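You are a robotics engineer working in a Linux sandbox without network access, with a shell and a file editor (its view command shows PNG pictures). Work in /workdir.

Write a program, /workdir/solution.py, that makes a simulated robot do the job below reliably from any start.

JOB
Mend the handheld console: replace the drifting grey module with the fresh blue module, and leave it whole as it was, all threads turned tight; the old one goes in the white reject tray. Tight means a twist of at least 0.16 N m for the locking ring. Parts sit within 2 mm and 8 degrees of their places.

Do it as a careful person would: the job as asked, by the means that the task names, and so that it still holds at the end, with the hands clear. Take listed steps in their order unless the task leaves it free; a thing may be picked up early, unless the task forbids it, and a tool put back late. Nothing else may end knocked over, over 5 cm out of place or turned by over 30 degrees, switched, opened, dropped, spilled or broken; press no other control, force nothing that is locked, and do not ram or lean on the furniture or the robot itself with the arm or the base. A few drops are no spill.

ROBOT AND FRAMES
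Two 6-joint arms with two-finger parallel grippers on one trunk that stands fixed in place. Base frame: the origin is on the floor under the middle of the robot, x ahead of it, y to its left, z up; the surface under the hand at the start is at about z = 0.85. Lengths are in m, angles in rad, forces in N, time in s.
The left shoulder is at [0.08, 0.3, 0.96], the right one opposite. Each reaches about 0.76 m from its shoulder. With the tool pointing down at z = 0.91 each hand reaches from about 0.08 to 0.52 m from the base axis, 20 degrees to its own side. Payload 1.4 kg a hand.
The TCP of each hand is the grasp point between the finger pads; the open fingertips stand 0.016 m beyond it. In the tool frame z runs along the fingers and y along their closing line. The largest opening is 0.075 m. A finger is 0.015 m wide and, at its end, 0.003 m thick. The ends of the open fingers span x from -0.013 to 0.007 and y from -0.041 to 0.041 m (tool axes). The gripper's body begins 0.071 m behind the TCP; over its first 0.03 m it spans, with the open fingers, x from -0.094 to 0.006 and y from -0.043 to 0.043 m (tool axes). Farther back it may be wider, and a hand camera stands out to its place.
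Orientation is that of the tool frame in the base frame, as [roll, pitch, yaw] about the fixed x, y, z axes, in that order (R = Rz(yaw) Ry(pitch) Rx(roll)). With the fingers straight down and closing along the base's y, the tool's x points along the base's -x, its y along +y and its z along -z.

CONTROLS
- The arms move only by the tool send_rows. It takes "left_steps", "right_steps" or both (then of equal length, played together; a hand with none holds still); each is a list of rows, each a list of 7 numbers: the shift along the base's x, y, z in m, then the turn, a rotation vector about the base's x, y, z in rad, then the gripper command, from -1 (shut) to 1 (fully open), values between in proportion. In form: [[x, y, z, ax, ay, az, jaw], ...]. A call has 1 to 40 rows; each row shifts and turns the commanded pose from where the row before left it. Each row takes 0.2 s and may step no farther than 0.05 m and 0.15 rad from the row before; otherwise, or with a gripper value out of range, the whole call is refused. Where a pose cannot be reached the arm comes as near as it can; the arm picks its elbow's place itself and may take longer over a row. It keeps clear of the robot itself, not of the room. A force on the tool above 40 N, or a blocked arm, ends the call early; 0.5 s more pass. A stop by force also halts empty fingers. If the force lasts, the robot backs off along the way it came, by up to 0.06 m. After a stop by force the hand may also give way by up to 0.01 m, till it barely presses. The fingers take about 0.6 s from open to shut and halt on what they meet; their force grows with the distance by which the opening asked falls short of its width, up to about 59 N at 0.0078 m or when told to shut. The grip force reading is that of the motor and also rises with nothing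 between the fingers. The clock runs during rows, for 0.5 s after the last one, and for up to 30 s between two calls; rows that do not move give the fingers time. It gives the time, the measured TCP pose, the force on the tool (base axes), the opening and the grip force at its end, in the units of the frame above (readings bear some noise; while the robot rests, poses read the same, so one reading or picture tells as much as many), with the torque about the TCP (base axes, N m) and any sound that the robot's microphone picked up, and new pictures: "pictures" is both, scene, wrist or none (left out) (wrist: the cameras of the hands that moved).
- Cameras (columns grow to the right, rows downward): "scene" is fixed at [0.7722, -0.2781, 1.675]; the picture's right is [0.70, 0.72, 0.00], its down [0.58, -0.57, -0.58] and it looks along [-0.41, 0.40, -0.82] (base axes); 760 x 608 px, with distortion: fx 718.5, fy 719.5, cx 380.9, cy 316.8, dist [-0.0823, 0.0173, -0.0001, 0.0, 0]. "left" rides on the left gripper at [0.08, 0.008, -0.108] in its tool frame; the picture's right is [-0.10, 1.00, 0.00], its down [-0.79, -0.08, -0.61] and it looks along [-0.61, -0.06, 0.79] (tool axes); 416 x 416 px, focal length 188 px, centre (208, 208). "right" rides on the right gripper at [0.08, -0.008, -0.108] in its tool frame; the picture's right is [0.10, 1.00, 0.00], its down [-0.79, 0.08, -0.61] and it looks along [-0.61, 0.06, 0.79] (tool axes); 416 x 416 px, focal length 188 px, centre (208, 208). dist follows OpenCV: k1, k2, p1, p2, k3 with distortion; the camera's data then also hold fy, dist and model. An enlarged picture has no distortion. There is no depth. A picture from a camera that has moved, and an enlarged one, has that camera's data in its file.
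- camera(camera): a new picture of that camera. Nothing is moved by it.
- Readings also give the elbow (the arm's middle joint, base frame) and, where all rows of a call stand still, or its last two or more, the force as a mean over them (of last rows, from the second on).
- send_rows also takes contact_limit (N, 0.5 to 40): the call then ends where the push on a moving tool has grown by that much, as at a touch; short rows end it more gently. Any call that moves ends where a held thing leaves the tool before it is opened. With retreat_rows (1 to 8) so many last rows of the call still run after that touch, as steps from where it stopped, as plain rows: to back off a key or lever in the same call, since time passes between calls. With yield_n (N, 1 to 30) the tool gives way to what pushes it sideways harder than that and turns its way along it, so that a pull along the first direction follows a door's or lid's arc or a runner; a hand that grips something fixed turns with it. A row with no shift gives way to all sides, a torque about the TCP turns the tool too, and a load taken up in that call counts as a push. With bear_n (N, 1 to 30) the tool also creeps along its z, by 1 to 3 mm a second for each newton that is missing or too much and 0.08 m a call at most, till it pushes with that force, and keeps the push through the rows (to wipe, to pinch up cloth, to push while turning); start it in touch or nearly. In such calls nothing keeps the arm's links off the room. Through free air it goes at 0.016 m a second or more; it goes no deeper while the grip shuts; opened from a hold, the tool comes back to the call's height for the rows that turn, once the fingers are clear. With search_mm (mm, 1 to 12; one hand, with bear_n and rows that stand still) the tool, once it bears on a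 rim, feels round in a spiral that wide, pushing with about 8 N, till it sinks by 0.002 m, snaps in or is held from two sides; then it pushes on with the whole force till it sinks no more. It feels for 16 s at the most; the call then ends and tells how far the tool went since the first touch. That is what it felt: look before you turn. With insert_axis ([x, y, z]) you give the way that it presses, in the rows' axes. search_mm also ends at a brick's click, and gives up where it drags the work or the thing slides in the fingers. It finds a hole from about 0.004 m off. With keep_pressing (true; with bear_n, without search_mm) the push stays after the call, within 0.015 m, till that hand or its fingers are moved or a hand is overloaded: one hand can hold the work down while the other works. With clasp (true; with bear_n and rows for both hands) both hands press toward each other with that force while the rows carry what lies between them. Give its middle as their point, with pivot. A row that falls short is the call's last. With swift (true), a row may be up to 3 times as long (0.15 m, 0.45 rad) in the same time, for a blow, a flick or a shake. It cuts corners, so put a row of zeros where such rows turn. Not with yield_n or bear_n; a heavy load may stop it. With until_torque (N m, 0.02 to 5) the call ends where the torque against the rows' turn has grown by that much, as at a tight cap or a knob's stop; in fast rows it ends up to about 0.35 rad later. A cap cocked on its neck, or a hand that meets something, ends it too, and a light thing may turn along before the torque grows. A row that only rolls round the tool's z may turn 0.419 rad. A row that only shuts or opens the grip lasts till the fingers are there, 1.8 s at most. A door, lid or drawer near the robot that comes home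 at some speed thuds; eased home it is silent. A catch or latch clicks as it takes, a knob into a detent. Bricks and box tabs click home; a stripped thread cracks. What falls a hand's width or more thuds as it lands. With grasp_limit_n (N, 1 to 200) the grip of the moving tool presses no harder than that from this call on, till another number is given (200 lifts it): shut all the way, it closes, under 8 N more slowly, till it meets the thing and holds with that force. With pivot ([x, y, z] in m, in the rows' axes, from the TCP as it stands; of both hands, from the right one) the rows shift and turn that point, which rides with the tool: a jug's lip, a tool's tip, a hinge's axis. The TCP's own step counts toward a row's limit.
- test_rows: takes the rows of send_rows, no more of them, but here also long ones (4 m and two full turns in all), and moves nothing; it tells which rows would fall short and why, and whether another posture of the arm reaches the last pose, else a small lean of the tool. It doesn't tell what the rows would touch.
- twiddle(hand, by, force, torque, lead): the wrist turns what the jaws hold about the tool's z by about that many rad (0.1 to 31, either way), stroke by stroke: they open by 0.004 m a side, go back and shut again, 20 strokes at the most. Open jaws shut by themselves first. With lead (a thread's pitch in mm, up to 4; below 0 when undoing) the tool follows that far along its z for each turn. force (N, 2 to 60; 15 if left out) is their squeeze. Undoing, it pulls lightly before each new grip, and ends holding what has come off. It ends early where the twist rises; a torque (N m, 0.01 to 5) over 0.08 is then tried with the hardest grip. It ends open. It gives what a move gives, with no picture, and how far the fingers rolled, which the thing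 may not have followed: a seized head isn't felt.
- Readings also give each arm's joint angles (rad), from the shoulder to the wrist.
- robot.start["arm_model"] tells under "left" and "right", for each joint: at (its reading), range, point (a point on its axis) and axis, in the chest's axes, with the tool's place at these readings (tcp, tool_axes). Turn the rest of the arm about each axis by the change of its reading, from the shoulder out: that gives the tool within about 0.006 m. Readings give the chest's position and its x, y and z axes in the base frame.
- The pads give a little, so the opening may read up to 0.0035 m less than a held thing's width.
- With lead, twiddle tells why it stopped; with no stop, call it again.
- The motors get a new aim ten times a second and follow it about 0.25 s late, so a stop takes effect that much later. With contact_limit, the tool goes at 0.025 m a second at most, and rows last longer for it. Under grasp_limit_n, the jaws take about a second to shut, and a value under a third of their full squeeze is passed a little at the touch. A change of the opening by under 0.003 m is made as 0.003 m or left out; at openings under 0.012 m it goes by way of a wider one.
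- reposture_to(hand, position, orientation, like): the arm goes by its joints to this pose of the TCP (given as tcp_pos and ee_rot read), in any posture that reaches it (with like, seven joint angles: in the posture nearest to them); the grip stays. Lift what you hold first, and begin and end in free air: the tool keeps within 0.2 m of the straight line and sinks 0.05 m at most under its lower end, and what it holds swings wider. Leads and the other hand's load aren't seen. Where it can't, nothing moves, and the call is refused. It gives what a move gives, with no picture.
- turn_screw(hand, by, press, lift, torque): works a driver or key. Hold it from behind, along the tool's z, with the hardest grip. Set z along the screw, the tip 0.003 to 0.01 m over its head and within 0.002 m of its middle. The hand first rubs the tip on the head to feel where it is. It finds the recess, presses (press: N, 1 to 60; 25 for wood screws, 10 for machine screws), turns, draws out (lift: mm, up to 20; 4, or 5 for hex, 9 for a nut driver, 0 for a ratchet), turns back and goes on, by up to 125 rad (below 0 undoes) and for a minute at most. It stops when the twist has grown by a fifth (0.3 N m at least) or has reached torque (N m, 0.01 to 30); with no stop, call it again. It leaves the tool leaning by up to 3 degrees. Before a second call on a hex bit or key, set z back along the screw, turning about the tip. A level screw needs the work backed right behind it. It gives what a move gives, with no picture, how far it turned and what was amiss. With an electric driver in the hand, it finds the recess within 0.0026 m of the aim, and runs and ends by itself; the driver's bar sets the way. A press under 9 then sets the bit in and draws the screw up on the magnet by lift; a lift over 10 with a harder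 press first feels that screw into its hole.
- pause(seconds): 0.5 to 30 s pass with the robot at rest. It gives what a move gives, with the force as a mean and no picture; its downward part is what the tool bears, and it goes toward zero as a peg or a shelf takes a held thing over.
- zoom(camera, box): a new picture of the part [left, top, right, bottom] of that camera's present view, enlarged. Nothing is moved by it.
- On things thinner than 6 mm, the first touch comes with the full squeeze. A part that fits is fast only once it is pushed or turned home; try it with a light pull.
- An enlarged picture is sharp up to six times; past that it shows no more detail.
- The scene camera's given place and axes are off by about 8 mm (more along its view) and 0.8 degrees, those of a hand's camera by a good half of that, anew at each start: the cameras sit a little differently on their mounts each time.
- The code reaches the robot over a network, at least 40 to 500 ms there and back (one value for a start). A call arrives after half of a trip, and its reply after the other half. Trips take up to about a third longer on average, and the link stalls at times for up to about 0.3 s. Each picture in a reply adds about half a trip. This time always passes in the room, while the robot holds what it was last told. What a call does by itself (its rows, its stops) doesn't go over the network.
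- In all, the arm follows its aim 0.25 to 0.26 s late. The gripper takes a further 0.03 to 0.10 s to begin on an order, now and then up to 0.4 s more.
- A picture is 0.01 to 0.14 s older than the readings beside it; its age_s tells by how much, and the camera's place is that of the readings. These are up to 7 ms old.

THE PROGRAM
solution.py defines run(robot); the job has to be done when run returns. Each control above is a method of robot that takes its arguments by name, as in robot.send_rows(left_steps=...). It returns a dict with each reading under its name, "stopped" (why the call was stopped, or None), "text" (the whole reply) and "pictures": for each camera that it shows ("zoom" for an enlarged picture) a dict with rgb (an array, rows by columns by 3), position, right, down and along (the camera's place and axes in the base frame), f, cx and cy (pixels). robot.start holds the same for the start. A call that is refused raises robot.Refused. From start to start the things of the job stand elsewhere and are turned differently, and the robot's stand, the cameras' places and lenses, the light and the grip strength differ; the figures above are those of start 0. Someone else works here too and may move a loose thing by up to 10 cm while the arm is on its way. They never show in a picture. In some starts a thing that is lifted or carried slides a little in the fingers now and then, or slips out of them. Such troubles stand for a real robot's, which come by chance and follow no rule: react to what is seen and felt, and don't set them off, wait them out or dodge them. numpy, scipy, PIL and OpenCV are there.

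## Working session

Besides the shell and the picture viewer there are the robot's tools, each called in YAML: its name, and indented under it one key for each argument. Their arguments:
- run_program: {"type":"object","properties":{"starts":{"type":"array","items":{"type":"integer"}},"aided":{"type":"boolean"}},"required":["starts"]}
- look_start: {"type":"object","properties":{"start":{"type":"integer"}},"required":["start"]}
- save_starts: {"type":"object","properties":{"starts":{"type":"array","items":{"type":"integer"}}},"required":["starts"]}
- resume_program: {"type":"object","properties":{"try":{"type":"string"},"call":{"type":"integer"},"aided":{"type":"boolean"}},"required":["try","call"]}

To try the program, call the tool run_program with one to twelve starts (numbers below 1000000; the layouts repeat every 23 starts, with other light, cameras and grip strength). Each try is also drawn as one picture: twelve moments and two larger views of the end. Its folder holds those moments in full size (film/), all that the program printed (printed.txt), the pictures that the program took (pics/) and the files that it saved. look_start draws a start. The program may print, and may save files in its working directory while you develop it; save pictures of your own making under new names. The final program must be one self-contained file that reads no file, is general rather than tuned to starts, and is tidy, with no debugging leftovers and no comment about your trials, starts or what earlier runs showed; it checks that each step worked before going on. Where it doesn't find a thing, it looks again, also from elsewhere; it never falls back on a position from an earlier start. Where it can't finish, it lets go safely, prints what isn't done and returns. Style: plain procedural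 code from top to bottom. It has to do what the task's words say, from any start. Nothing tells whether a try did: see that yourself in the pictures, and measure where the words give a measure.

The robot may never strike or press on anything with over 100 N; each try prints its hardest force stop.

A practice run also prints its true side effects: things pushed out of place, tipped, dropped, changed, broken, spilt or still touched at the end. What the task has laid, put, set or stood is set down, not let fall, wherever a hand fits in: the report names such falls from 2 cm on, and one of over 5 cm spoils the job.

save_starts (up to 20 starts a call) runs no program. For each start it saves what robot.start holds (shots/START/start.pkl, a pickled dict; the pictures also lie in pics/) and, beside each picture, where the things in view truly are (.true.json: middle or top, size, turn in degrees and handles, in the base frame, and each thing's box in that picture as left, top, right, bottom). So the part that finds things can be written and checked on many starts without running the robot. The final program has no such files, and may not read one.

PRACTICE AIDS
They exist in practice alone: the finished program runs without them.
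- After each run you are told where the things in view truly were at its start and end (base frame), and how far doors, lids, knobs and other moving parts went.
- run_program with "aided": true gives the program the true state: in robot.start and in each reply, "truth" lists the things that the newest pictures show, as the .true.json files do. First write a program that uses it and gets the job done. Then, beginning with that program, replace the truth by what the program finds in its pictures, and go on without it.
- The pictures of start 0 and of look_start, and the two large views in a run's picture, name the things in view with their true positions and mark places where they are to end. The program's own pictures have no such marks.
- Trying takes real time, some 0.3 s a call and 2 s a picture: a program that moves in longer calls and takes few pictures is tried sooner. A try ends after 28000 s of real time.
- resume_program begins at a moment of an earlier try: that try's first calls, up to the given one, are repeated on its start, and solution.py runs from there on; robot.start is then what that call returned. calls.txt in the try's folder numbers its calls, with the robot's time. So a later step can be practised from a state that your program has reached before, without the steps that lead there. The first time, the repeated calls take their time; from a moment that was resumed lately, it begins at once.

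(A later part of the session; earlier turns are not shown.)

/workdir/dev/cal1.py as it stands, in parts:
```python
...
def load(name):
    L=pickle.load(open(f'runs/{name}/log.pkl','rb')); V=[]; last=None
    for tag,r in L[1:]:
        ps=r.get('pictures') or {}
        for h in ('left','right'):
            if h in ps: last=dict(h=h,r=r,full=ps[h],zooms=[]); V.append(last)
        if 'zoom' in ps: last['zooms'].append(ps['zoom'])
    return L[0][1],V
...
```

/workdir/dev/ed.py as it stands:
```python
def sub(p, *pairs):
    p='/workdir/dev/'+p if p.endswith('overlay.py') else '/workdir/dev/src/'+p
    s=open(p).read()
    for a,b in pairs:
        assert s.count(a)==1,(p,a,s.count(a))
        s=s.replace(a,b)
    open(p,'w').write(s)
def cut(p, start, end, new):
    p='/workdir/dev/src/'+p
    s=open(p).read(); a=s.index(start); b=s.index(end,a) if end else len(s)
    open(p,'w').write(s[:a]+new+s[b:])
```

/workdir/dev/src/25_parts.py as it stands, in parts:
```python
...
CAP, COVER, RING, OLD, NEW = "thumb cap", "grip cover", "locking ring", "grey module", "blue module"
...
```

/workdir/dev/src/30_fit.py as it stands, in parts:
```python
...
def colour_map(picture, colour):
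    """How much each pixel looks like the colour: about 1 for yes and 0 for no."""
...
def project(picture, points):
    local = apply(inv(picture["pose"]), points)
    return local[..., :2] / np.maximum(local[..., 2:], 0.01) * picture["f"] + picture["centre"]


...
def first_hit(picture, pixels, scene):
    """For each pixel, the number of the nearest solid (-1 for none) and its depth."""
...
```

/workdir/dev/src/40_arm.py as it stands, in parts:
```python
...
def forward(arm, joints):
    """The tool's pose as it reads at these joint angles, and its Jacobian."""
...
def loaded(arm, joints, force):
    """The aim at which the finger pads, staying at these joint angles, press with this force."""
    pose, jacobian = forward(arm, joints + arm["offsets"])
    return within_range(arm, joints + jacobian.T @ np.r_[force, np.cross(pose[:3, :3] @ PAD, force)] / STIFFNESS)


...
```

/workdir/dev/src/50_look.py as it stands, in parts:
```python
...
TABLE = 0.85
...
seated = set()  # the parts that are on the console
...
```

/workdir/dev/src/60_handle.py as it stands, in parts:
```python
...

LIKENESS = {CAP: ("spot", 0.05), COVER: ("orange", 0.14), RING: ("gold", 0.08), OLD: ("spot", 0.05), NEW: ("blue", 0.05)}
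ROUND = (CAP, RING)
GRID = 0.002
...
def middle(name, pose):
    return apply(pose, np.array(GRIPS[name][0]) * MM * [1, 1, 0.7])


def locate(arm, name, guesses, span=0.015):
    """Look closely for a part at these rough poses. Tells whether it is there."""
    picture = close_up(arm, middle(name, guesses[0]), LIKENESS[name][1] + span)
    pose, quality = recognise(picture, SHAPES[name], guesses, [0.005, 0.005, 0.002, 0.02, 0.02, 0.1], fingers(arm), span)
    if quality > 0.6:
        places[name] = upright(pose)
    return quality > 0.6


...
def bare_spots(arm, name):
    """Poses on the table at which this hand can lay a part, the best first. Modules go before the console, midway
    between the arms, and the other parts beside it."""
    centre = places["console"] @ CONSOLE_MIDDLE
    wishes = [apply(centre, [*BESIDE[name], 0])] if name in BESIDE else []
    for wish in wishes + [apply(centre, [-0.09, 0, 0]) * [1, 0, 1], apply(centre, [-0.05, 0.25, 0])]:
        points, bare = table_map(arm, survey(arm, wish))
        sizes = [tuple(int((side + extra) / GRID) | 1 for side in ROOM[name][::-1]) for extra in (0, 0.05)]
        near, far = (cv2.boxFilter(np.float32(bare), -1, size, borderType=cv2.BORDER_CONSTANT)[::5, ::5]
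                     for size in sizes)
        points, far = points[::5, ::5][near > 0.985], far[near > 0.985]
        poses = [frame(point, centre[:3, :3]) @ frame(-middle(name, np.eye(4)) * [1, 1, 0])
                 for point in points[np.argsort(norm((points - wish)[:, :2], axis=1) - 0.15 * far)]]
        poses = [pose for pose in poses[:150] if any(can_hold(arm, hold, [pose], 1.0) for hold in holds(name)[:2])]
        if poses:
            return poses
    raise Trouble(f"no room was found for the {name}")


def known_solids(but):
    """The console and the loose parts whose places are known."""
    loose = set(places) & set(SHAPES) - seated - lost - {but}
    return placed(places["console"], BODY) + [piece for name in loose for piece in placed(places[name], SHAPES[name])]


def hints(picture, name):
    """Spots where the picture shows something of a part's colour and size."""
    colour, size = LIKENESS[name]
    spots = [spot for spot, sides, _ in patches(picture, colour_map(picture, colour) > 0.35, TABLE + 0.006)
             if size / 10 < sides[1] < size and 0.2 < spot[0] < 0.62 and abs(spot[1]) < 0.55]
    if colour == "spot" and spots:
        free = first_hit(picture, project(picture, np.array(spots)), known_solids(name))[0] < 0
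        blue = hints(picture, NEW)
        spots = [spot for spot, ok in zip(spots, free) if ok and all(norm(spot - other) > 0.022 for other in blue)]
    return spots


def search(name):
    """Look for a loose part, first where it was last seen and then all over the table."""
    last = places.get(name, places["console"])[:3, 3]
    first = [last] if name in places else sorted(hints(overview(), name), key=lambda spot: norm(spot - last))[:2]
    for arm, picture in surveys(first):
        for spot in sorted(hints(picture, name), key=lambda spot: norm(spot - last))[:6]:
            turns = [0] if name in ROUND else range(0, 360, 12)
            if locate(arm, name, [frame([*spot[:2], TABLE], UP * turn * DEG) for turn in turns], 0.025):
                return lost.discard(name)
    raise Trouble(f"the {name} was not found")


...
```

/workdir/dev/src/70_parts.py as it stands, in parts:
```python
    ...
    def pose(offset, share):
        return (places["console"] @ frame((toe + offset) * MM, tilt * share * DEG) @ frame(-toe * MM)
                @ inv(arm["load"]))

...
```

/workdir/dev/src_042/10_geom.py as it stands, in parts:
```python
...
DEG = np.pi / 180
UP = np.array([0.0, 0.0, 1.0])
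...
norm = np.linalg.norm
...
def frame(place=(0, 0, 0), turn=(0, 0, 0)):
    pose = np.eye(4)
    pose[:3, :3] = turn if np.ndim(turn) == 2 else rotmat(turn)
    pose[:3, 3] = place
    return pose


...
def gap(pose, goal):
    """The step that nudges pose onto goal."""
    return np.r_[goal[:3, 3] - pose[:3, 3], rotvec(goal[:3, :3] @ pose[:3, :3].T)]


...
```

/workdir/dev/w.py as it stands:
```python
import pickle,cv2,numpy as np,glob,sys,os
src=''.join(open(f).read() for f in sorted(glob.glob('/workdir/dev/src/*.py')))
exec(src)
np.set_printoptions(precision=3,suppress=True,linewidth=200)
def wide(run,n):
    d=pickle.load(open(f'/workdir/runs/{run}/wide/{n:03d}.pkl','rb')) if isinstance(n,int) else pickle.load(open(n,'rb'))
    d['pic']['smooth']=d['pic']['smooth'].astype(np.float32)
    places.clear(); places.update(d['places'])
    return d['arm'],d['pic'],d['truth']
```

View /tmp/p.png

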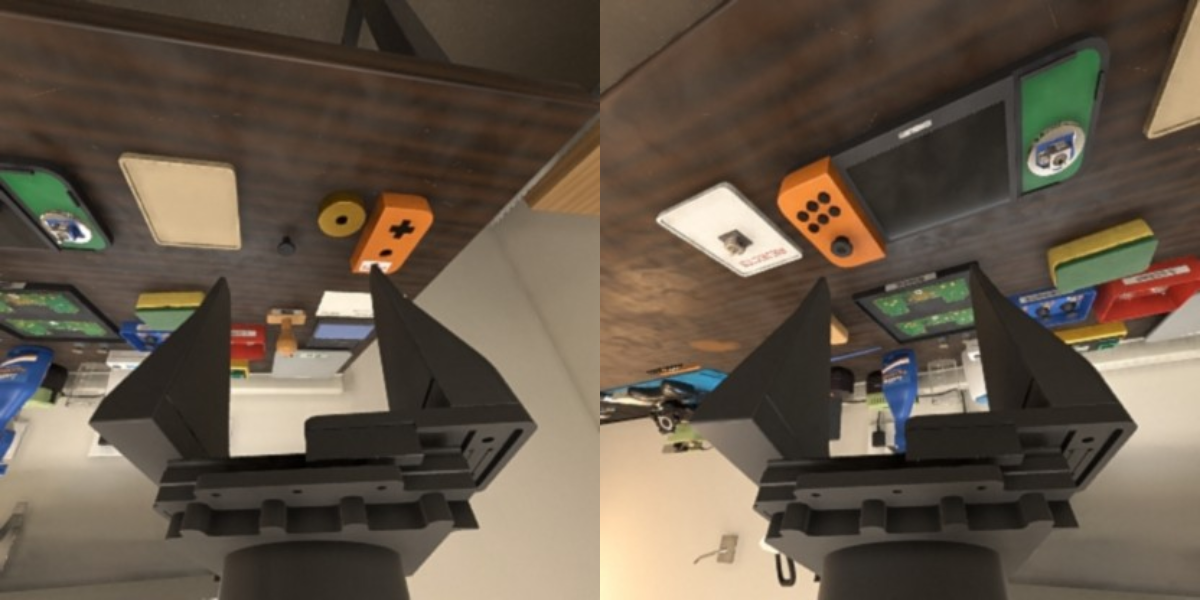

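```bash
cd /workdir; cat > /tmp/e.py <<'E'
import sys; sys.path.insert(0,'/workdir/dev')
from ed import *
cut('60_handle.py','def hints(','def search(','''def hints(picture, name):
    """Spots where the picture shows something of a part's colour that is not known to be something else."""
    colour, _, blur = LIKENESS[name]
    xs, ys = np.meshgrid(np.arange(0.22, 0.64, GRID), np.arange(-0.55, 0.66, GRID))
    points = np.stack([xs, ys, 0 * xs + TABLE + 0.01], -1)
    pixels = project(picture, points).astype(np.float32) - 0.5
    likeness = cv2.GaussianBlur(cv2.remap(colour_map(picture, colour), pixels, None, cv2.INTER_LINEAR), (0, 0), blur / GRID)
    peaks = (likeness >= cv2.dilate(likeness, np.ones((15, 15)))) & (likeness > 0.28) & (xs < 0.62)
    free = first_hit(picture, pixels[peaks], known_solids(name))[0] < 0
    blue = hints(picture, NEW) if colour == "spot" else []
    return [spot for spot in points[peaks][free] if all(norm(spot - other) > 0.022 for other in blue)]


''')
cut('60_handle.py','LIKENESS = ','ROUND = ','''LIKENESS = {   # each part's colour, the width of a view that shows it whole, and the size of its patches of colour
    CAP: ("spot", 0.05, 0.002), COVER: ("orange", 0.14, 0.025), RING: ("gold", 0.08, 0.012),
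    OLD: ("spot", 0.05, 0.002), NEW: ("blue", 0.05, 0.005),
}
''')
sub('60_handle.py',('''            if locate(arm, name, [frame([*spot[:2], TABLE], UP * turn * DEG) for turn in turns], 0.025):
''','''            if locate(arm, name, [centred(name, frame([*spot[:2], TABLE], UP * turn * DEG)) for turn in turns], 0.025):
'''),
('''def locate(''','''def centred(name, pose):
    """The pose of a part whose middle is over this pose."""
    return pose @ frame(-middle(name, np.eye(4)) * [1, 1, 0])


def locate('''),
('''        poses = [frame(point, centre[:3, :3]) @ frame(-middle(name, np.eye(4)) * [1, 1, 0])
''','''        poses = [centred(name, frame(point, centre[:3, :3]))
'''))
E
python3 /tmp/e.py; cat > /tmp/a.py <<'E'
exec(open('/workdir/dev/w.py').read())
import collections
KEY={CAP:'console thumb cap',OLD:'drifting grey module',NEW:'fresh blue module',RING:'locking ring',COVER:'console grip cover'}
st=collections.defaultdict(list)
for f in sorted(glob.glob('/workdir/runs/04[1-5]*/wide/*.pkl')):
    arm,pic,truth=wide(None,f)
    if 'console' not in places: continue
    T={o['name']:o for o in truth if 'centre' in o}
    seated.clear(); seated.update(n for n in KEY if KEY[n] not in T or T[KEY[n]]['centre'][2]>0.868)
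    for name,key in KEY.items():
        if name in seated: continue
        p=np.array(T[key]['centre']); px=project(pic,p)
        if arm is not None and (px.min()<15 or px[0]>400 or px[1]>170 or norm(p-pic['pose'][:3,3])>0.33): continue
        if arm is None and name!=NEW: continue
        h=hints(pic,name)
        d=min([norm(s[:2]-p[:2]) for s in h],default=1); near=sum(norm(s[:2]-p[:2])<0.15 for s in h)
        st[name,arm is None].append((d,len(h),near))
        if d>0.028: print(f[14:],name,round(d,3),len(h),px.round())
for k,v in st.items(): print(k,len(v),np.percentile(v,[50,90,100],axis=0).T.round(3).tolist())
E
python3 /tmp/a.py
```

```text
041_start1/wide/151.pkl blue module 0.041 2 [409. 351.]
042_start2/wide/157.pkl blue module 0.045 2 [591. 347.]
042_start3/wide/149.pkl blue module 0.039 1 [507. 422.]
043_start2/wide/150.pkl blue module 0.043 2 [591. 347.]
043_start4/wide/200.pkl blue module 0.028 1 [583. 344.]
043_start5/wide/160.pkl thumb cap 0.064 11 [233.  72.]
045_start11/wide/170.pkl blue module 1 0 [435. 412.]
045_start17/wide/151.pkl blue module 0.044 1 [399. 416.]
045_start19/wide/152.pkl blue module 1 0 [574. 640.]
045_start8/wide/142.pkl grey module 0.21 16 [319.  87.]
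045_start8/wide/159.pkl blue module 0.046 1 [591. 426.]
045_start8/wide/214.pkl thumb cap 0.137 3 [274.  48.]
045_start8/wide/257.pkl thumb cap 0.173 3 [275.  48.]
045_start8/wide/300.pkl thumb cap 0.137 4 [275.  48.]
045_start8/wide/341.pkl thumb cap 0.137 3 [275.  48.]
045_start8/wide/383.pkl thumb cap 0.135 4 [274.  46.]
045_start8/wide/423.pkl thumb cap 0.137 5 [274.  48.]
045_start8/wide/463.pkl thumb cap 0.133 7 [275.  49.]
('thumb cap', False) 65 [[0.014, 0.106, 0.173], [8.0, 18.0, 21.0], [2.0, 5.0, 7.0]]
('grip cover', False) 32 [[0.011, 0.019, 0.023], [1.0, 2.0, 3.0], [1.0, 1.0, 1.0]]
('blue module', False) 60 [[0.016, 0.022, 0.026], [1.0, 1.0, 1.0], [1.0, 1.0, 1.0]]
('grey module', False) 52 [[0.014, 0.026, 0.21], [10.0, 14.0, 17.0], [3.0, 4.0, 5.0]]
('blue module', True) 21 [[0.019, 0.046, 1.0], [1.0, 2.0, 2.0], [1.0, 1.0, 1.0]]
('locking ring', False) 23 [[0.015, 0.016, 0.021], [3.0, 4.0, 4.0], [1.0, 1.8, 2.0]]
```

```bash
cd /workdir; cat > /tmp/b.py <<'E'
exec(open('/workdir/dev/w.py').read())
for run in ('043_start4','044_start8','045_start8','044_start11','045_start11','045_start18','045_start19','045_start10'):
    d=pickle.load(open(f'/workdir/runs/{run}/cp_2.pkl','rb'))
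    right=d['arms']['right']; q=right['touch']
    s=''
    for F in (23,20.5,18):
        a=loaded(right,q,-F*UP)
        g=gap(forward(right,q)[0],forward(right,a)[0]); s+=' | %d %.3f %.3f'%(norm(g[:3])*1e3,norm(g[3:]),np.abs(a-q).max())
    print(run,right['force'],s,right['push'])
E
python3 /tmp/b.py
```

```text
043_start4 23  | 152 0.451 0.187 | 137 0.402 0.167 | 121 0.353 0.146 21.0
044_start8 23  | 137 0.423 0.165 | 123 0.377 0.147 | 109 0.331 0.129 20.9
045_start8 23  | 137 0.423 0.166 | 123 0.377 0.148 | 109 0.331 0.130 21.9
044_start11 20.5  | 160 0.489 0.212 | 143 0.436 0.189 | 127 0.382 0.166 21.8
045_start11 18.0  | 160 0.489 0.212 | 143 0.436 0.189 | 127 0.382 0.166 19.1
045_start18 23  | 130 0.397 0.147 | 116 0.353 0.131 | 103 0.310 0.115 21.4
045_start19 23  | 130 0.399 0.147 | 116 0.355 0.131 | 103 0.312 0.115 20.1
045_start10 23  | 131 0.396 0.146 | 118 0.353 0.130 | 104 0.310 0.114 20.3
```

```bash
cd /workdir; ls dev dev/src; wc -l dev/src/*; cat dev/build.sh; cat dev/src/10_geom.py dev/src/20_solids.py dev/src/25_parts.py
```

```text
dev:
a1.py
a3.py
a4.py
base0.py
base1.py
build.sh
cal1.py
cal10.py
cal11.py
cal12.py
cal2.pkl
cal2.py
cal3.py
cal4.py
cal5.py
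cal6.py
cal7.py
cal8.pkl
cal8.py
cal9.py
e1.py
e2.py
e3.py
e4.py
e5.py
e6.py
ed.py
fit.py
fm.py
full.py
kin.py
lab.py
lg.sh
mont.py
mounts.pkl
ortho.py
overlay.py
overlay_v1.py
plot.py
r1.py
src
src_042
src_v1
tab.py
vis0.py
w.py
x1.py
x10.py
x11.py
x12.py
x13.py
x14.py
x2.py
x2_head.txt
x3.py
x4.py
x5.py
x6.py
x7.py
x8.py
x9.py
xlib.py
y1.py

dev/src:
10_geom.py
20_solids.py
25_parts.py
30_fit.py
40_arm.py
50_look.py
60_handle.py
70_parts.py
80_run.py
   69 dev/src/10_geom.py
   38 dev/src/20_solids.py
   54 dev/src/25_parts.py
  228 dev/src/30_fit.py
  231 dev/src/40_arm.py
  256 dev/src/50_look.py
  321 dev/src/60_handle.py
  180 dev/src/70_parts.py
   59 dev/src/80_run.py
 1436 total
#!/bin/bash
# usage: build.sh [experiment.py]   (none: final program)
cd /workdir
if [ -z "$1" ]; then cat dev/src/*.py > solution.py; else cat dev/src/*.py dev/overlay.py "$@" > solution.py; fi
python3 -m py_compile solution.py && wc -l solution.py
import cv2
import numpy as np
from scipy.ndimage import map_coordinates
from scipy.optimize import least_squares
from scipy.spatial import ConvexHull
from scipy.spatial.transform import Rotation

MM = 0.001
DEG = np.pi / 180
UP = np.array([0.0, 0.0, 1.0])
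inv = np.linalg.inv
norm = np.linalg.norm


# ---------------------------------------------------------------- poses (4 x 4 matrices)

def rotmat(vector):
    return cv2.Rodrigues(np.array(vector, float))[0]


def rotvec(matrix):
    return Rotation.from_matrix(matrix[:3, :3]).as_rotvec()


def frame(place=(0, 0, 0), turn=(0, 0, 0)):
    pose = np.eye(4)
    pose[:3, :3] = turn if np.ndim(turn) == 2 else rotmat(turn)
    pose[:3, 3] = place
    return pose


def apply(pose, points):
    return np.asarray(points) @ pose[:3, :3].T + pose[:3, 3]


def nudge(pose, step):
    """The pose shifted by step[:3] and turned about its own origin by step[3:], in outer axes."""
    return frame(pose[:3, 3] + step[:3], rotmat(step[3:]) @ pose[:3, :3])


def gap(pose, goal):
    """The step that nudges pose onto goal."""
    return np.r_[goal[:3, 3] - pose[:3, 3], rotvec(goal[:3, :3] @ pose[:3, :3].T)]


def shifted(pose, shift):
    return frame(pose[:3, 3] + shift, pose[:3, :3])


def above(pose, height):
    return shifted(pose, UP * height)


def wrap(angle):
    return (angle + np.pi) % (2 * np.pi) - np.pi


def yaw_of(pose):
    return np.arctan2(pose[1, 0] - pose[0, 1], pose[0, 0] + pose[1, 1])


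def tilt_of(pose):
    return np.arccos(np.clip(pose[2, 2], -1, 1))


def upright(pose, z=None):
    return frame([pose[0, 3], pose[1, 3], pose[2, 3] if z is None else z], UP * yaw_of(pose))


# ---------------------------------------------------------------- shapes: convex solids, in mm

def rect(x0, x1, y0, y1):
    return [(x0, y0), (x1, y0), (x1, y1), (x0, y1)]


def circle(radius, x=0.0, y=0.0, count=36):
    angles = np.arange(count) * 2 * np.pi / count
    return np.c_[x + radius * np.cos(angles), y + radius * np.sin(angles)]


def grip_outline(x, half, y0, y1, radius):
    """The outline of the console's grip: square on the screen's side, rounded on the other."""
    angles = np.linspace(0, np.pi / 2, 6)
    arc = np.c_[half - radius + radius * np.cos(angles), y1 - radius + radius * np.sin(angles)]
    return np.vstack([[(-half, y0), (half, y0)], arc, arc[::-1] * [-1, 1]]) + [x, 0]


def hull(colour, points):
    points = np.asarray(points, float) * MM
    planes = np.unique(ConvexHull(points).equations.round(7), axis=0)
    return {"colour": colour, "points": points, "planes": planes}


def solid(colour, *levels):
    """The hull of outlines, each followed by the heights at which it lies."""
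    return hull(colour, [(x, y, z) for outline, *heights in levels for z in heights for x, y in outline])


def placed(pose, shape, colour=None):
    result = []
    for piece in shape:
        normals = piece["planes"][:, :3] @ pose[:3, :3].T
        result.append({"colour": colour or piece["colour"], "points": apply(pose, piece["points"]),
                       "planes": np.c_[normals, piece["planes"][:, 3] - normals @ pose[:3, 3]]})
    return result


# Each part has its origin at the middle of its underside, on the axis of the stick. Its axes are those of the
# console: x away from the player, y toward the grip with the drifting stick, z up.

def module_shape(plastic):
    plate = [(-10.35, -12.85), (4.45, -12.85), (10.35, -6.95), (10.35, 10.85), (-10.35, 10.85)]
    return [solid(plastic, (plate, 0, 3.15)),
            solid("grey", (rect(-6.5, 6.5, -6.5, 6.5), 3.15, 13.9)),
            solid(plastic, (rect(-4.5, 4.5, 6.5, 9.2), 3.85, 11.15), (rect(-2.2, 2.2, 6.5, 9.2), 13.4)),
            solid(plastic, (rect(6.5, 9.2, -4.5, 4.5), 3.85, 11.15), (rect(6.5, 9.2, -2.2, 2.2), 13.4)),
            solid("metal", (rect(-4, 4, -11.45, -6.5), 3.15, 5.15)),
            solid("metal", (rect(-3.25, 3.25, -11.25, -6.5), 5.15, 8.4)),
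            solid("grey", (circle(1.73, count=16), 13.9, 21), (circle(1.05, count=16), 21.7)),
            solid("dark", (circle(4.6, count=24), 13.9, 13.95))]


HUES = ("orange", "gold", "green", "blue", "white")
CAP, COVER, RING, OLD, NEW = "thumb cap", "grip cover", "locking ring", "grey module", "blue module"
SHAPES = {
    CAP: [solid("dark", (circle(9.8), 13.7, 17.1), (circle(8.95), 17.5)), solid("dark", (circle(4.4), 0, 13.7))],
    COVER: [solid("orange", (grip_outline(-12, 50, -26.66, 27, 17.6), 0, 19.3),
                  (grip_outline(-12, 49, -25.66, 26, 16.6), 20.3)),
            solid("dark", (rect(-49.6, -26.4, -3.6, 3.6), 20.3, 21.9)),
            solid("dark", (rect(-41.6, -34.4, -11.6, 11.6), 20.3, 21.9)),
            solid("white", (rect(13.8, 32.1, -21.1, 13.1), 20.3, 20.35)),
            solid("mask", (circle(8.5, count=12), 20.3, 20.35))],
    RING: [solid("gold", (circle(22.35), 0, 13.4), (circle(21.55), 15.7)), solid("dark", (circle(6.45), 15.7, 15.75))],
    OLD: module_shape("pale"),
    NEW: module_shape("blue"),
}
SEATS = {name: frame([0, 0, 14.3 * MM if name == CAP else 0]) for name in SHAPES}
POCKET = [(-10.75, -13.25), (4.7, -13.25), (10.75, -7.2), (10.75, 11.25), (-10.75, 11.25)]
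SCREEN = [solid("metal", (rect(-62, 38, -155, -27), -14, 3))]
SOCKET = SCREEN + [solid("green", (grip_outline(-12.2, 44.75, -21.7, 21.7, 11.5), -0.05, 0)),
                   solid("metal", (circle(19.15), 0, 4.85)),
                   solid("mask", (POCKET, 4.85, 4.9)),
                   solid("metal", (rect(32.35, 36, -24, 7), 0, 3.6)),
                   solid("metal", (rect(-60, -56.45, -24, 7), 0, 3.6)),
                   solid("metal", (rect(-42, -26, 21.55, 25), 0, 3.6))]
LEFT_GRIP = (SCREEN + SHAPES[COVER][:-1] + placed(SEATS[CAP], SHAPES[CAP])
             + [solid("dark", (circle(7.4), 20.3, 20.35))])
RIGHT_STICK = frame([0, -182 * MM, 0])
RIGHT_GRIP = placed(inv(RIGHT_STICK), SCREEN) + [
    solid("orange", (grip_outline(-12, 50, -26.8, 27, 17.6) * [1, -1], -1.2, 18.5),
          (grip_outline(-12, 48.2, -25, 25.2, 15.8) * [1, -1], 20.3)),
    solid("dark", (circle(9.85), 27.6, 30.9)),
    solid("dark", (circle(6.8, count=24), 20.3), (circle(4.4, count=24), 27.6)),
    *(solid("dark", (circle(4.5, x + row, y, 16), 20.3, 21.9))
      for x, y in ((-46, 13), (-43, 0), (-38, -13)) for row in (0, 14))]
BODY = [solid("metal", (rect(-62, 38, -209, 27), -14, 20))]
FINGERTIP = np.array([(x, thickness, z) for x0, x1, thickness, z in ((-8, 4, 3, 16), (-17, 5, 5, 5), (-25, 5, 7, -6))
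                      for x in np.linspace(x0, x1, 3)]) * MM
FINGER = [hull("mask", [(x, y, z) for x0, x1, thickness, z in levels for x in (x0, x1) for y in (-0.5, thickness)])
          for levels in ([(-9, 5, 4, 17), (-26, 6, 8, -6)], [(-26, 6, 8, -6), (-34, 9, 21, -40)])]
```

```bash
cd /workdir; cat dev/src/30_fit.py dev/src/40_arm.py
```

```text
# ---------------------------------------------------------------- fitting shapes to pictures

def hollows(image, focal):
    """By how much each pixel lies below its surroundings on every side."""
    image, half = cv2.GaussianBlur(image, (0, 0), focal / 150), int(focal / 12)
    bars = [cv2.line(np.zeros((2 * half + 1,) * 2, np.uint8), (half - x, half - y), (half + x, half + y), 1)
            for x, y in np.round(circle(half, count=16)[:8]).astype(int).tolist()]
    return np.min([cv2.morphologyEx(image, cv2.MORPH_CLOSE, bar) for bar in bars], axis=0) - image


def colour_map(picture, colour):
    """How much each pixel looks like the colour: about 1 for yes and 0 for no."""
    if colour not in picture:
        red, green, blue = np.moveaxis(picture["smooth"], 2, 0)
        total = red + green + blue + 40
        if colour == "orange":
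            value = (red - blue) / total * 3.2 - 0.25
        elif colour == "gold":
            value = (np.minimum(red, 1.3 * green) - blue) / total * 3.0 - 0.2
        elif colour == "green":
            value = (green - np.maximum(red, 0.8 * blue)) / total * 5.0
        elif colour == "blue":
            value = (blue - np.maximum(red, 0.8 * green)) / total * 4.0
        elif colour == "white":
            value = np.minimum(blue, red) / 170
        elif colour == "spot":
            value = np.maximum(1.8 * hollows(np.log(red + 10), picture["f"]),
                               0.7 * hollows(-np.log(red + 10), picture["f"]))
        else:
            value = np.zeros_like(red)
        picture[colour] = np.clip(value, -0.1, 1.2)
    return picture[colour]


def project(picture, points):
    local = apply(inv(picture["pose"]), points)
    return local[..., :2] / np.maximum(local[..., 2:], 0.01) * picture["f"] + picture["centre"]


def rays(picture, pixels):
    """Directions through pixels, scaled to unit depth."""
    flat = (np.asarray(pixels) - picture["centre"]) / picture["f"]
    return np.concatenate([flat, np.ones_like(flat[..., :1])], -1) @ picture["pose"][:3, :3].T


def on_level(picture, pixel, z):
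    ray = rays(picture, pixel)
    return picture["pose"][:3, 3] + ray * (z - picture["pose"][2, 3]) / min(ray[2], -1e-3)


def first_hit(picture, pixels, scene):
    """For each pixel, the number of the nearest solid (-1 for none) and its depth."""
    origin, directions = picture["pose"][:3, 3], rays(picture, pixels)
    which, depth = np.full(len(pixels), -1), np.full(len(pixels), np.inf)
    for number, piece in enumerate(scene):
        rate = directions @ piece["planes"][:, :3].T + 1e-12
        reach = -(piece["planes"][:, :3] @ origin + piece["planes"][:, 3]) / rate
        enter, leave = np.where(rate < 0, reach, 0).max(1), np.where(rate > 0, reach, np.inf).min(1)
        hit = (enter < leave) & (enter > 0) & (enter < depth)
        which[hit], depth[hit] = number, enter[hit]
    return which, depth


def outline_samples(picture, piece):
    """Evenly spaced places on a solid's outline: the two corners, the share between them, pixel and normal."""
    corners = project(picture, piece["points"])
    first = cv2.convexHull(corners.astype(np.float32), returnPoints=False)[:, 0]
    second = np.roll(first, -1)
    sides = corners[second] - corners[first]
    lengths = norm(sides, axis=1) + 1e-9
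    ends = np.r_[0, np.cumsum(lengths)]
    at = np.arange(2.0, ends[-1], max(4.0, ends[-1] / 400))
    side = np.searchsorted(ends, at, "right") - 1
    share = (at - ends[side]) / lengths[side]
    pixels = corners[first[side]] + sides[side] * share[:, None]
    normals = sides[side][:, ::-1] * [1, -1] / lengths[side, None]
    depth = np.maximum(apply(inv(picture["pose"]), piece["points"])[:, 2], 0.01)
    near, far = depth[first[side]], depth[second[side]]
    share = share * near / (share * near + (1 - share) * far)
    inside = ((pixels > 3) & (pixels < np.array(picture["smooth"].shape[1::-1]) - 3)).all(1)
    inside &= np.minimum(near, far) > 0.01
    return first[side][inside], second[side][inside], share[inside], pixels[inside], normals[inside]


def sample(image, pixels):
    return map_coordinates(image, [pixels[..., 1] - 0.5, pixels[..., 0] - 0.5], order=1, mode="nearest")


def nearest_edge(picture, pixels, normals, inner, outer, reach):
    """Along each normal, the offset and the strength of the best step from colour inner to colour outer."""
    offsets = np.arange(-np.ceil(reach) - 3, np.ceil(reach) + 3.1, 0.5)
    along = normals[:, ::-1] * [-1, 1]
    grid = (pixels[:, None, None] + offsets[:, None, None] * normals[:, None, None]
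            + np.array([-1.5, 0, 1.5])[:, None] * along[:, None, None])
    rgb = np.stack([sample(picture["smooth"][..., c], grid).mean(2) for c in range(3)], -1)
    if inner in HUES or outer in HUES:
        profile = sample(colour_map(picture, inner) - colour_map(picture, outer), grid).mean(2)
        step = profile[:, 3:-7] - profile[:, 7:-3]
    else:
        step = norm(rgb[:, 3:-7] - rgb[:, 7:-3], axis=2) / (rgb[:, 5:-5].mean(2) + 40)
    peak = (step[:, 1:-1] >= step[:, :-2]) & (step[:, 1:-1] > step[:, 2:])
    worth = peak * np.clip(step[:, 1:-1], 0, 0.4) * np.exp(-0.7 * (offsets[6:-6] / reach) ** 2)
    rows, best = np.arange(len(pixels)), worth.argmax(1)
    window = rgb[rows[:, None], best[:, None] + np.arange(1, 12)]
    change = window[:, 0] - window[:, -1]
    share = np.einsum("nkc,nc->nk", window - window[:, -1:], change) / ((change ** 2).sum(1)[:, None] + 1e-6)
    offset = offsets[best + 6] + np.clip(0.5 * np.clip(share, 0, 1).sum(1) - 2.75, -1.5, 1.5)
    return offset, np.where(worth.max(1) > 0, step[rows, best + 1], 0)


def visible_outlines(picture, pose, shape, others):
    """The outlines of the shape's solids that the camera sees, grouped by the colours on their two sides. Each
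    row of a group holds: solid, two corners, the share between them, pixel (2) and normal (2)."""
    scene = placed(pose, shape) + list(others)
    colours = np.array([piece["colour"] for piece in scene] + ["plain"])
    groups = []
    for number, piece in enumerate(scene[:len(shape)]):
        if piece["colour"] == "mask":
            continue
        first, second, share, pixels, normals = outline_samples(picture, piece)
        points = piece["points"][first] * (1 - share[:, None]) + piece["points"][second] * share[:, None]
        depth = apply(inv(picture["pose"]), points)[:, 2]
        front, _ = first_hit(picture, pixels - normals, scene)
        behind, behind_depth = first_hit(picture, pixels + 1.5 * normals, scene)
        seen = (front == number) & (behind_depth > depth - 0.5 * MM - 4 * depth / picture["f"])
        rows = np.c_[np.full(len(first), number), first, second, share, pixels, normals]
        for outer in sorted(set(colours[behind[seen]]) - {piece["colour"], "mask"}):
            if piece["colour"] != "metal" or outer in HUES:
                groups.append((piece["colour"], outer, rows[seen & (colours[behind] == outer)]))
    return groups


def find_edges(picture, pose, shape, others, reach):
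    """The rows of the visible outlines, with the pixel of the edge found and how far it can be trusted."""
    found = [np.zeros((0, 9))]
    for inner, outer, rows in visible_outlines(picture, pose, shape, others):
        offset, strength = nearest_edge(picture, rows[:, 4:6], rows[:, 6:8], inner, outer, reach)
        rows[:, 4:6] += offset[:, None] * rows[:, 6:8]
        found.append(np.c_[rows, np.clip((strength - 0.04) / 0.1, 0, 1)])
    return np.vstack(found)


def edge_points(shape, edges):
    start = np.cumsum([0] + [len(piece["points"]) for piece in shape])[edges[:, 0].astype(int)]
    points = np.vstack([piece["points"] for piece in shape])
    return (points[start + edges[:, 1].astype(int)] * (1 - edges[:, 3:4])
            + points[start + edges[:, 2].astype(int)] * edges[:, 3:4])


def fit(pictures, shape, guess, spread, others=(), reach=4 * MM, prior=None):
    """Refine a pose, known to within spread (three shifts, three turns), until the shape's outlines lie on the
    pictures' edges. Gives the pose, the share of the outline that matches and the information matrix."""
    pose, prior = guess, guess if prior is None else prior
    stiffness = np.diag(1 / np.asarray(spread, float) ** 2)
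    scales = [p["f"] / norm(guess[:3, 3] - p["pose"][:3, 3]) for p in pictures]
    for stage in (1, 0.7, 0.45, 0.25, 0.12, 0, 0):
        widths = [max(stage * reach * scale, 2.0) for scale in scales]
        edges = [find_edges(p, pose, shape, others, width) for p, width in zip(pictures, widths)]
        if sum(map(len, edges)) < 12:
            return guess, 0.0, np.zeros((6, 6))
        for strictness in (0.7, 0.5, 0.35):
            information, pull, matches = np.zeros((6, 6)), np.zeros(6), []
            for picture, rows, width in zip(pictures, edges, widths):
                points = apply(pose, edge_points(shape, rows))
                local = apply(inv(picture["pose"]), points)
                normals = rows[:, 6:8]
                miss = ((rows[:, 4:6] - project(picture, points)) * normals).sum(1)
                slope = np.c_[normals, -(local[:, :2] * normals).sum(1) / local[:, 2]] * picture["f"] / local[:, 2:]
                slope = slope @ picture["pose"][:3, :3].T
                slope = np.c_[slope, np.cross(points - pose[:3, 3], slope)]
                soft = max(strictness * width, 1.0)
                weight = rows[:, 8] / (1 + (miss / soft) ** 2) ** 2 / (2 * soft) ** 2
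                information += (slope.T * weight) @ slope
                pull += slope.T @ (weight * miss)
                matches.append((rows[:, 8] > 0.3) & (np.abs(miss) < 1.5))
            pose = nudge(pose, np.linalg.solve(information + stiffness, pull + stiffness @ gap(pose, prior)))
    return pose, np.concatenate(matches).mean(), information


def edge_map(picture, inner, outer, octant):
    """How much each pixel looks like an edge from colour inner to colour outer that faces the given way."""
    key = (inner, outer, octant) if inner in HUES or outer in HUES else ("any", octant % 8)
    if key not in picture:
        x, y = np.cos(octant * np.pi / 8), np.sin(octant * np.pi / 8)
        image = picture["smooth"] if key[0] == "any" else colour_map(picture, outer) - colour_map(picture, inner)
        slope_x, slope_y = (cv2.Sobel(image, cv2.CV_32F, i, 1 - i) / 4 for i in (1, 0))
        across, along = x * slope_x + y * slope_y, x * slope_y - y * slope_x
        if key[0] == "any":
            step = (norm(across, axis=2) - norm(along, axis=2)) / (image.mean(2) + 40)
        else:
            step = across - np.abs(along)
        value = step / (np.abs(step) + 0.15) * (step > 0.02)
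        picture[key] = cv2.GaussianBlur(value.astype(np.float32), (0, 0), 0.7)
    return picture[key]


def slide(picture, pose, shape, others, span):
    """Shift a pose across the picture, by up to span, to where its outlines match best. Gives score and pose."""
    origin = project(picture, pose[:3, 3])
    pad = int(span * picture["f"] / norm(pose[:3, 3] - picture["pose"][:3, 3])) + 1
    height, width = picture["smooth"].shape[:2]
    total, count = np.zeros((2 * pad + 1, 2 * pad + 1), np.float32), 8
    for inner, outer, rows in visible_outlines(picture, pose, shape, others):
        octants = np.round(np.arctan2(rows[:, 7], rows[:, 6]) * 8 / np.pi).astype(int) % 16
        for (x, y), octant in zip(rows[:, 4:6].astype(int), octants):
            left, right, top, low = max(x - pad, 0), min(x + pad + 1, width), max(y - pad, 0), min(y + pad + 1, height)
            total[top - y + pad:low - y + pad, left - x + pad:right - x + pad] += edge_map(
                picture, inner, outer, octant)[top:low, left:right]
        count += len(rows)
    row, column = np.unravel_index(total.argmax(), total.shape)
    place = on_level(picture, origin + [column - pad, row - pad], pose[2, 3])
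    return total.max() / count, frame(place, pose[:3, :3])


def recognise(picture, shape, guesses, spread, others=(), span=15 * MM):
    """The best fit of a shape from several rough poses. Gives the pose and the share of outline that matches."""
    size = np.ptp(np.vstack([piece["points"] for piece in shape if piece["colour"] != "mask"]), axis=0).max()
    ratio = min(1.0, 64 * norm(guesses[0][:3, 3] - picture["pose"][:3, 3]) / (min(size, 0.06) * picture["f"]))
    small = {"smooth": cv2.resize(picture["smooth"], None, fx=ratio, fy=ratio, interpolation=cv2.INTER_AREA),
             "pose": picture["pose"], "f": picture["f"] * ratio, "centre": picture["centre"] * ratio}
    ranked = sorted((slide(small, guess, shape, others, span) for guess in guesses), key=lambda x: -x[0])
    fits = []
    for _, pose in ranked[:4]:
        pose = slide(small, pose, shape, others, size / 8)[1]
        fits.append(fit([picture], shape, pose, spread, others, reach=min(size / 12, 5 * MM))[:2])
    return max(fits, key=lambda x: x[1])


# ---------------------------------------------------------------- the arms

JOINTS = [0, 1, 3, 4, 5, 6]
STIFFNESS = np.array([80.0, 80.0, 80.0, 10.0, 10.0, 10.0])        # N m per rad
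FRICTION = np.array([0.005, 0.016, 0.011, 0.007, 0.008, 0.008])   # rad by which a joint trails its aim
PAD = np.array([-2.0, 0.0, 10.0]) * MM                            # where the fingers hold things, in tool axes
WIDEST = 0.075

arms = {}


class Trouble(Exception):
    """A step did not work."""


def new_arm(robot, name):
    model = robot.start["arm_model"][name]
    axes = np.array(model["axis"])[JOINTS]
    arm = {"robot": robot, "name": name, "axes": axes / norm(axes, axis=1, keepdims=True),
           "points": np.array(model["point"])[JOINTS], "at": np.array(model["at"])[JOINTS],
           "range": np.array(model["range"])[JOINTS].T, "tool": frame(model["tcp"], squared(model["tool_axes"])),
           "chest": frame(robot.start["chest position"], squared(robot.start["chest axes"])),
           "offsets": np.zeros(6), "shift": np.eye(4), "side": 1 if name == "left" else -1,
           "opening": WIDEST, "holds": None, "presses": False, "force": 23}
    take_reading(arm, robot.start)
    camera = robot.start["pictures"][name]
    arm["aim"] = arm["joints"]
    arm["lens"] = {"f": camera["f"], "centre": np.array([camera["cx"], camera["cy"]]), "size": camera["rgb"].shape[0]}
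    arm["mount"] = arm["rated mount"] = inv(tool(arm)) @ camera_pose(camera)
    return arm


def squared(axes):
    """The rotation nearest to these three axes."""
    left, _, right = np.linalg.svd(np.transpose(axes))
    return left @ right


def camera_pose(camera):
    return frame(camera["position"], squared([camera["right"], camera["down"], camera["along"]]))


def forward(arm, joints):
    """The tool's pose as it reads at these joint angles, and its Jacobian."""
    pose, axes, points = arm["chest"], [], []
    for axis, point, angle in zip(arm["axes"], arm["points"], joints - arm["at"]):
        axes.append(pose[:3, :3] @ axis)
        points.append(apply(pose, point))
        turn = rotmat(axis * angle)
        pose = pose @ frame(point - turn @ point, turn)
    pose = pose @ arm["tool"]
    return pose, np.vstack([np.cross(axes, pose[:3, 3] - points).T, np.transpose(axes)])


def backward(arm, goal, joints):
    """The joint angles near these at which the tool's pose reads as goal, or None."""
    for _ in range(30):
        pose, jacobian = forward(arm, joints)
        miss = gap(pose, goal)
        if np.abs(miss).max() < 1e-5:
            return joints
        step = np.linalg.solve(jacobian.T @ jacobian + 1e-6 * np.eye(6), jacobian.T @ miss)
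        joints = joints + step / max(1, np.abs(step).max() / 0.4)
    return None


def tool(arm, joints=None):
    """The tool's true pose, as far as the calibration knows it."""
    return arm["shift"] @ forward(arm, (arm["joints"] if joints is None else joints) + arm["offsets"])[0]


def joints_for(arm, pose, margin=0.05, bend=0.55):
    """The joint readings at which the tool truly has this pose, or None where that takes a joint too near its end
    or the elbow too straight."""
    out = pose[:3, 3] - apply(arm["chest"], arm["points"][0])
    bearing, sign = np.arctan2(out[1], out[0]), arm["axes"][0, 2]
    seed = np.array([sign * bearing, 0.7, 1.0, 1.3, np.pi / 2, sign * wrap(bearing - heading(pose))])
    joints = backward(arm, inv(arm["shift"]) @ pose, seed)
    if joints is None:
        return None
    joints = joints - arm["offsets"]
    room = np.minimum(joints - arm["range"][0], arm["range"][1] - joints)
    return joints if room.min() > margin and joints[2] > bend else None


def hand_turn(yaw, lean, toward=None):
    """Fingers down, closing across the way yaw, and tipped by lean toward that way or another."""
    toward = yaw if toward is None else toward
    return rotmat(lean * np.array([np.sin(toward), -np.cos(toward), 0])) @ rotmat(UP * yaw) @ np.diag([-1, 1, -1])


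def heading(pose):
    return np.arctan2(-pose[0, 1], pose[1, 1])


def hand_at(point, turn):
    """The tool's pose with the finger pads at this point."""
    return frame(point - turn @ PAD, turn)


def pads(arm):
    return apply(tool(arm), PAD)


def carried(arm):
    """The pose of the part in the fingers."""
    return tool(arm) @ arm["load"]


def take_reading(arm, reply):
    side = arm["name"]
    pose = frame(reply[side + "_tcp_pos"], Rotation.from_euler("xyz", reply[side + "_ee_rot"]).as_matrix())
    arm["joints"] = backward(arm, pose, np.array(reply[side + "_joint angles"])[JOINTS])
    arm["width"] = reply[side + "_gripper_width"]
    arm["twist"] = reply[side + "_ft_torque"][2]
    arm["push"] = reply[side + "_ft_force"][2]


def play(arm, path, opening=None, **options):
    """Lead the arm's aim through a list of joint angles, one row each. A stop slackens both arms."""
    arm["opening"] = arm["opening"] if opening is None else min(opening, WIDEST)
    jaw = 2 * arm["opening"] / WIDEST - 1
    poses = [forward(arm, joints)[0] for joints in [arm["aim"], *path]]
    rows = []
    for step in map(gap, poses, poses[1:]):
        count = int(max(norm(step[:3]) / 0.045, norm(step[3:]) / 0.14)) + 1
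        rows += [[*map(float, step / count), float(jaw)]] * count
    arm["news"] = ""
    for start in range(0, len(rows), 40):
        try:
            reply = arm["robot"].send_rows(**{arm["name"] + "_steps": rows[start:start + 40]}, **options)
        except arm["robot"].Refused as refusal:
            arm["aim"] = arm["joints"]
            raise Trouble(f"a move was refused ({refusal})")
        for other in arms.values():
            if other["presses"] and reply[other["name"] + "_ft_force"][2] < 8:
                other["presses"], other["aim"] = False, other["joints"]
        take_reading(arm, reply)
        arm["news"] += reply["text"]
        if reply["stopped"] or "out of reach" in reply["text"]:
            arm["aim"] = arm["joints"]
            raise Trouble(reply["stopped"] or f"a pose was out of the {arm['name']} hand's reach")
    arm["aim"] = path[-1]


def line(arm, first, last, pace):
    """Joint angles from first to last, with the wrist turning evenly and the tool going straight."""
    start = forward(arm, first)[0]
    step = gap(start, forward(arm, last)[0])
    turn = max(norm(step[3:]), 1.4 * np.abs(last - first)[:4].max())
    count = int(max(norm(step[:3]) / pace, turn / min(8 * pace, 0.13))) + 1
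    steps = np.r_[np.ones(count - 1), (0.6, 0.3, 0.1) if pace > 0.01 else 1]
    path = []
    for share in np.cumsum(steps) / count:
        joints = first + share * (last - first)
        for _ in range(3):
            pose, jacobian = forward(arm, joints)
            joints[:3] += np.linalg.solve(jacobian[:3, :3], start[:3, 3] + share * step[:3] - pose[:3, 3])
        path.append(joints)
    return path


def reach(arm, pose):
    joints = joints_for(arm, pose, margin=0.03, bend=0.3)
    if joints is None:
        raise Trouble(f"the {arm['name']} hand cannot reach {np.round(pose[:3, 3], 3)}")
    return joints


def within_range(arm, joints):
    return np.clip(joints, arm["range"][0] + 0.03, arm["range"][1] - 0.03)


def raised(arm, joints, height):
    """The joint angles with the tool that much higher; at the wrist's limit the hand tips instead."""
    for _ in range(8):
        joints = within_range(arm, joints + np.linalg.solve(forward(arm, joints)[1], np.r_[UP * height / 8, 0, 0, 0]))
    return joints


def steer(arm, goals, pace, opening=None):
    """Lead the aim straight from one set of joint angles to the next, each joint ahead by as much as it trails."""
    path, last = [], arm["aim"]
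    for goal in goals:
        for joints in line(arm, last, goal, pace):
            path.append(within_range(arm, joints + FRICTION * np.tanh((joints - last) / min(0.1 * pace, 0.001))))
            last = joints
    play(arm, path + [last], opening)


def lead(arm, *poses, pace=0.004, opening=None):
    """Lead the aim through poses at which the hand may be touching something."""
    steer(arm, [reach(arm, pose) for pose in poses], pace, opening)


def settle(arm):
    """What the arm ends off its aim in free air is partly drift of the aim, and is allowed for."""
    arm["aim"] = arm["aim"] + 0.4 * (arm["joints"] - arm["aim"])


def move(arm, *poses, pace=0.025, opening=None):
    lead(arm, *poses, pace=pace, opening=opening)
    settle(arm)


def loaded(arm, joints, force):
    """The aim at which the finger pads, staying at these joint angles, press with this force."""
    pose, jacobian = forward(arm, joints + arm["offsets"])
    return within_range(arm, joints + jacobian.T @ np.r_[force, np.cross(pose[:3, :3] @ PAD, force)] / STIFFNESS)


def ramp(first, last, count):
    return list(np.linspace(first, last, count + 1)[1:])


def work(arm, stages):
    """Take the hand through stages of (pose, force, rows), so that at each pose it pushes with that force."""
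    path, last, load = [], arm["joints"], arm["aim"] - arm["joints"]
    for pose, force, count in stages:
        joints = reach(arm, pose)
        aim = loaded(arm, joints, np.array(force, float))
        trail = FRICTION * np.tanh((joints - last) / 0.003)
        path += [within_range(arm, step + trail) for step in ramp(last + load, aim, count)]
        last, load = joints, aim - joints
    play(arm, path + [last + load])


def set_fingers(arm, opening, **options):
    play(arm, [arm["aim"]] * 2, opening, **options)
```

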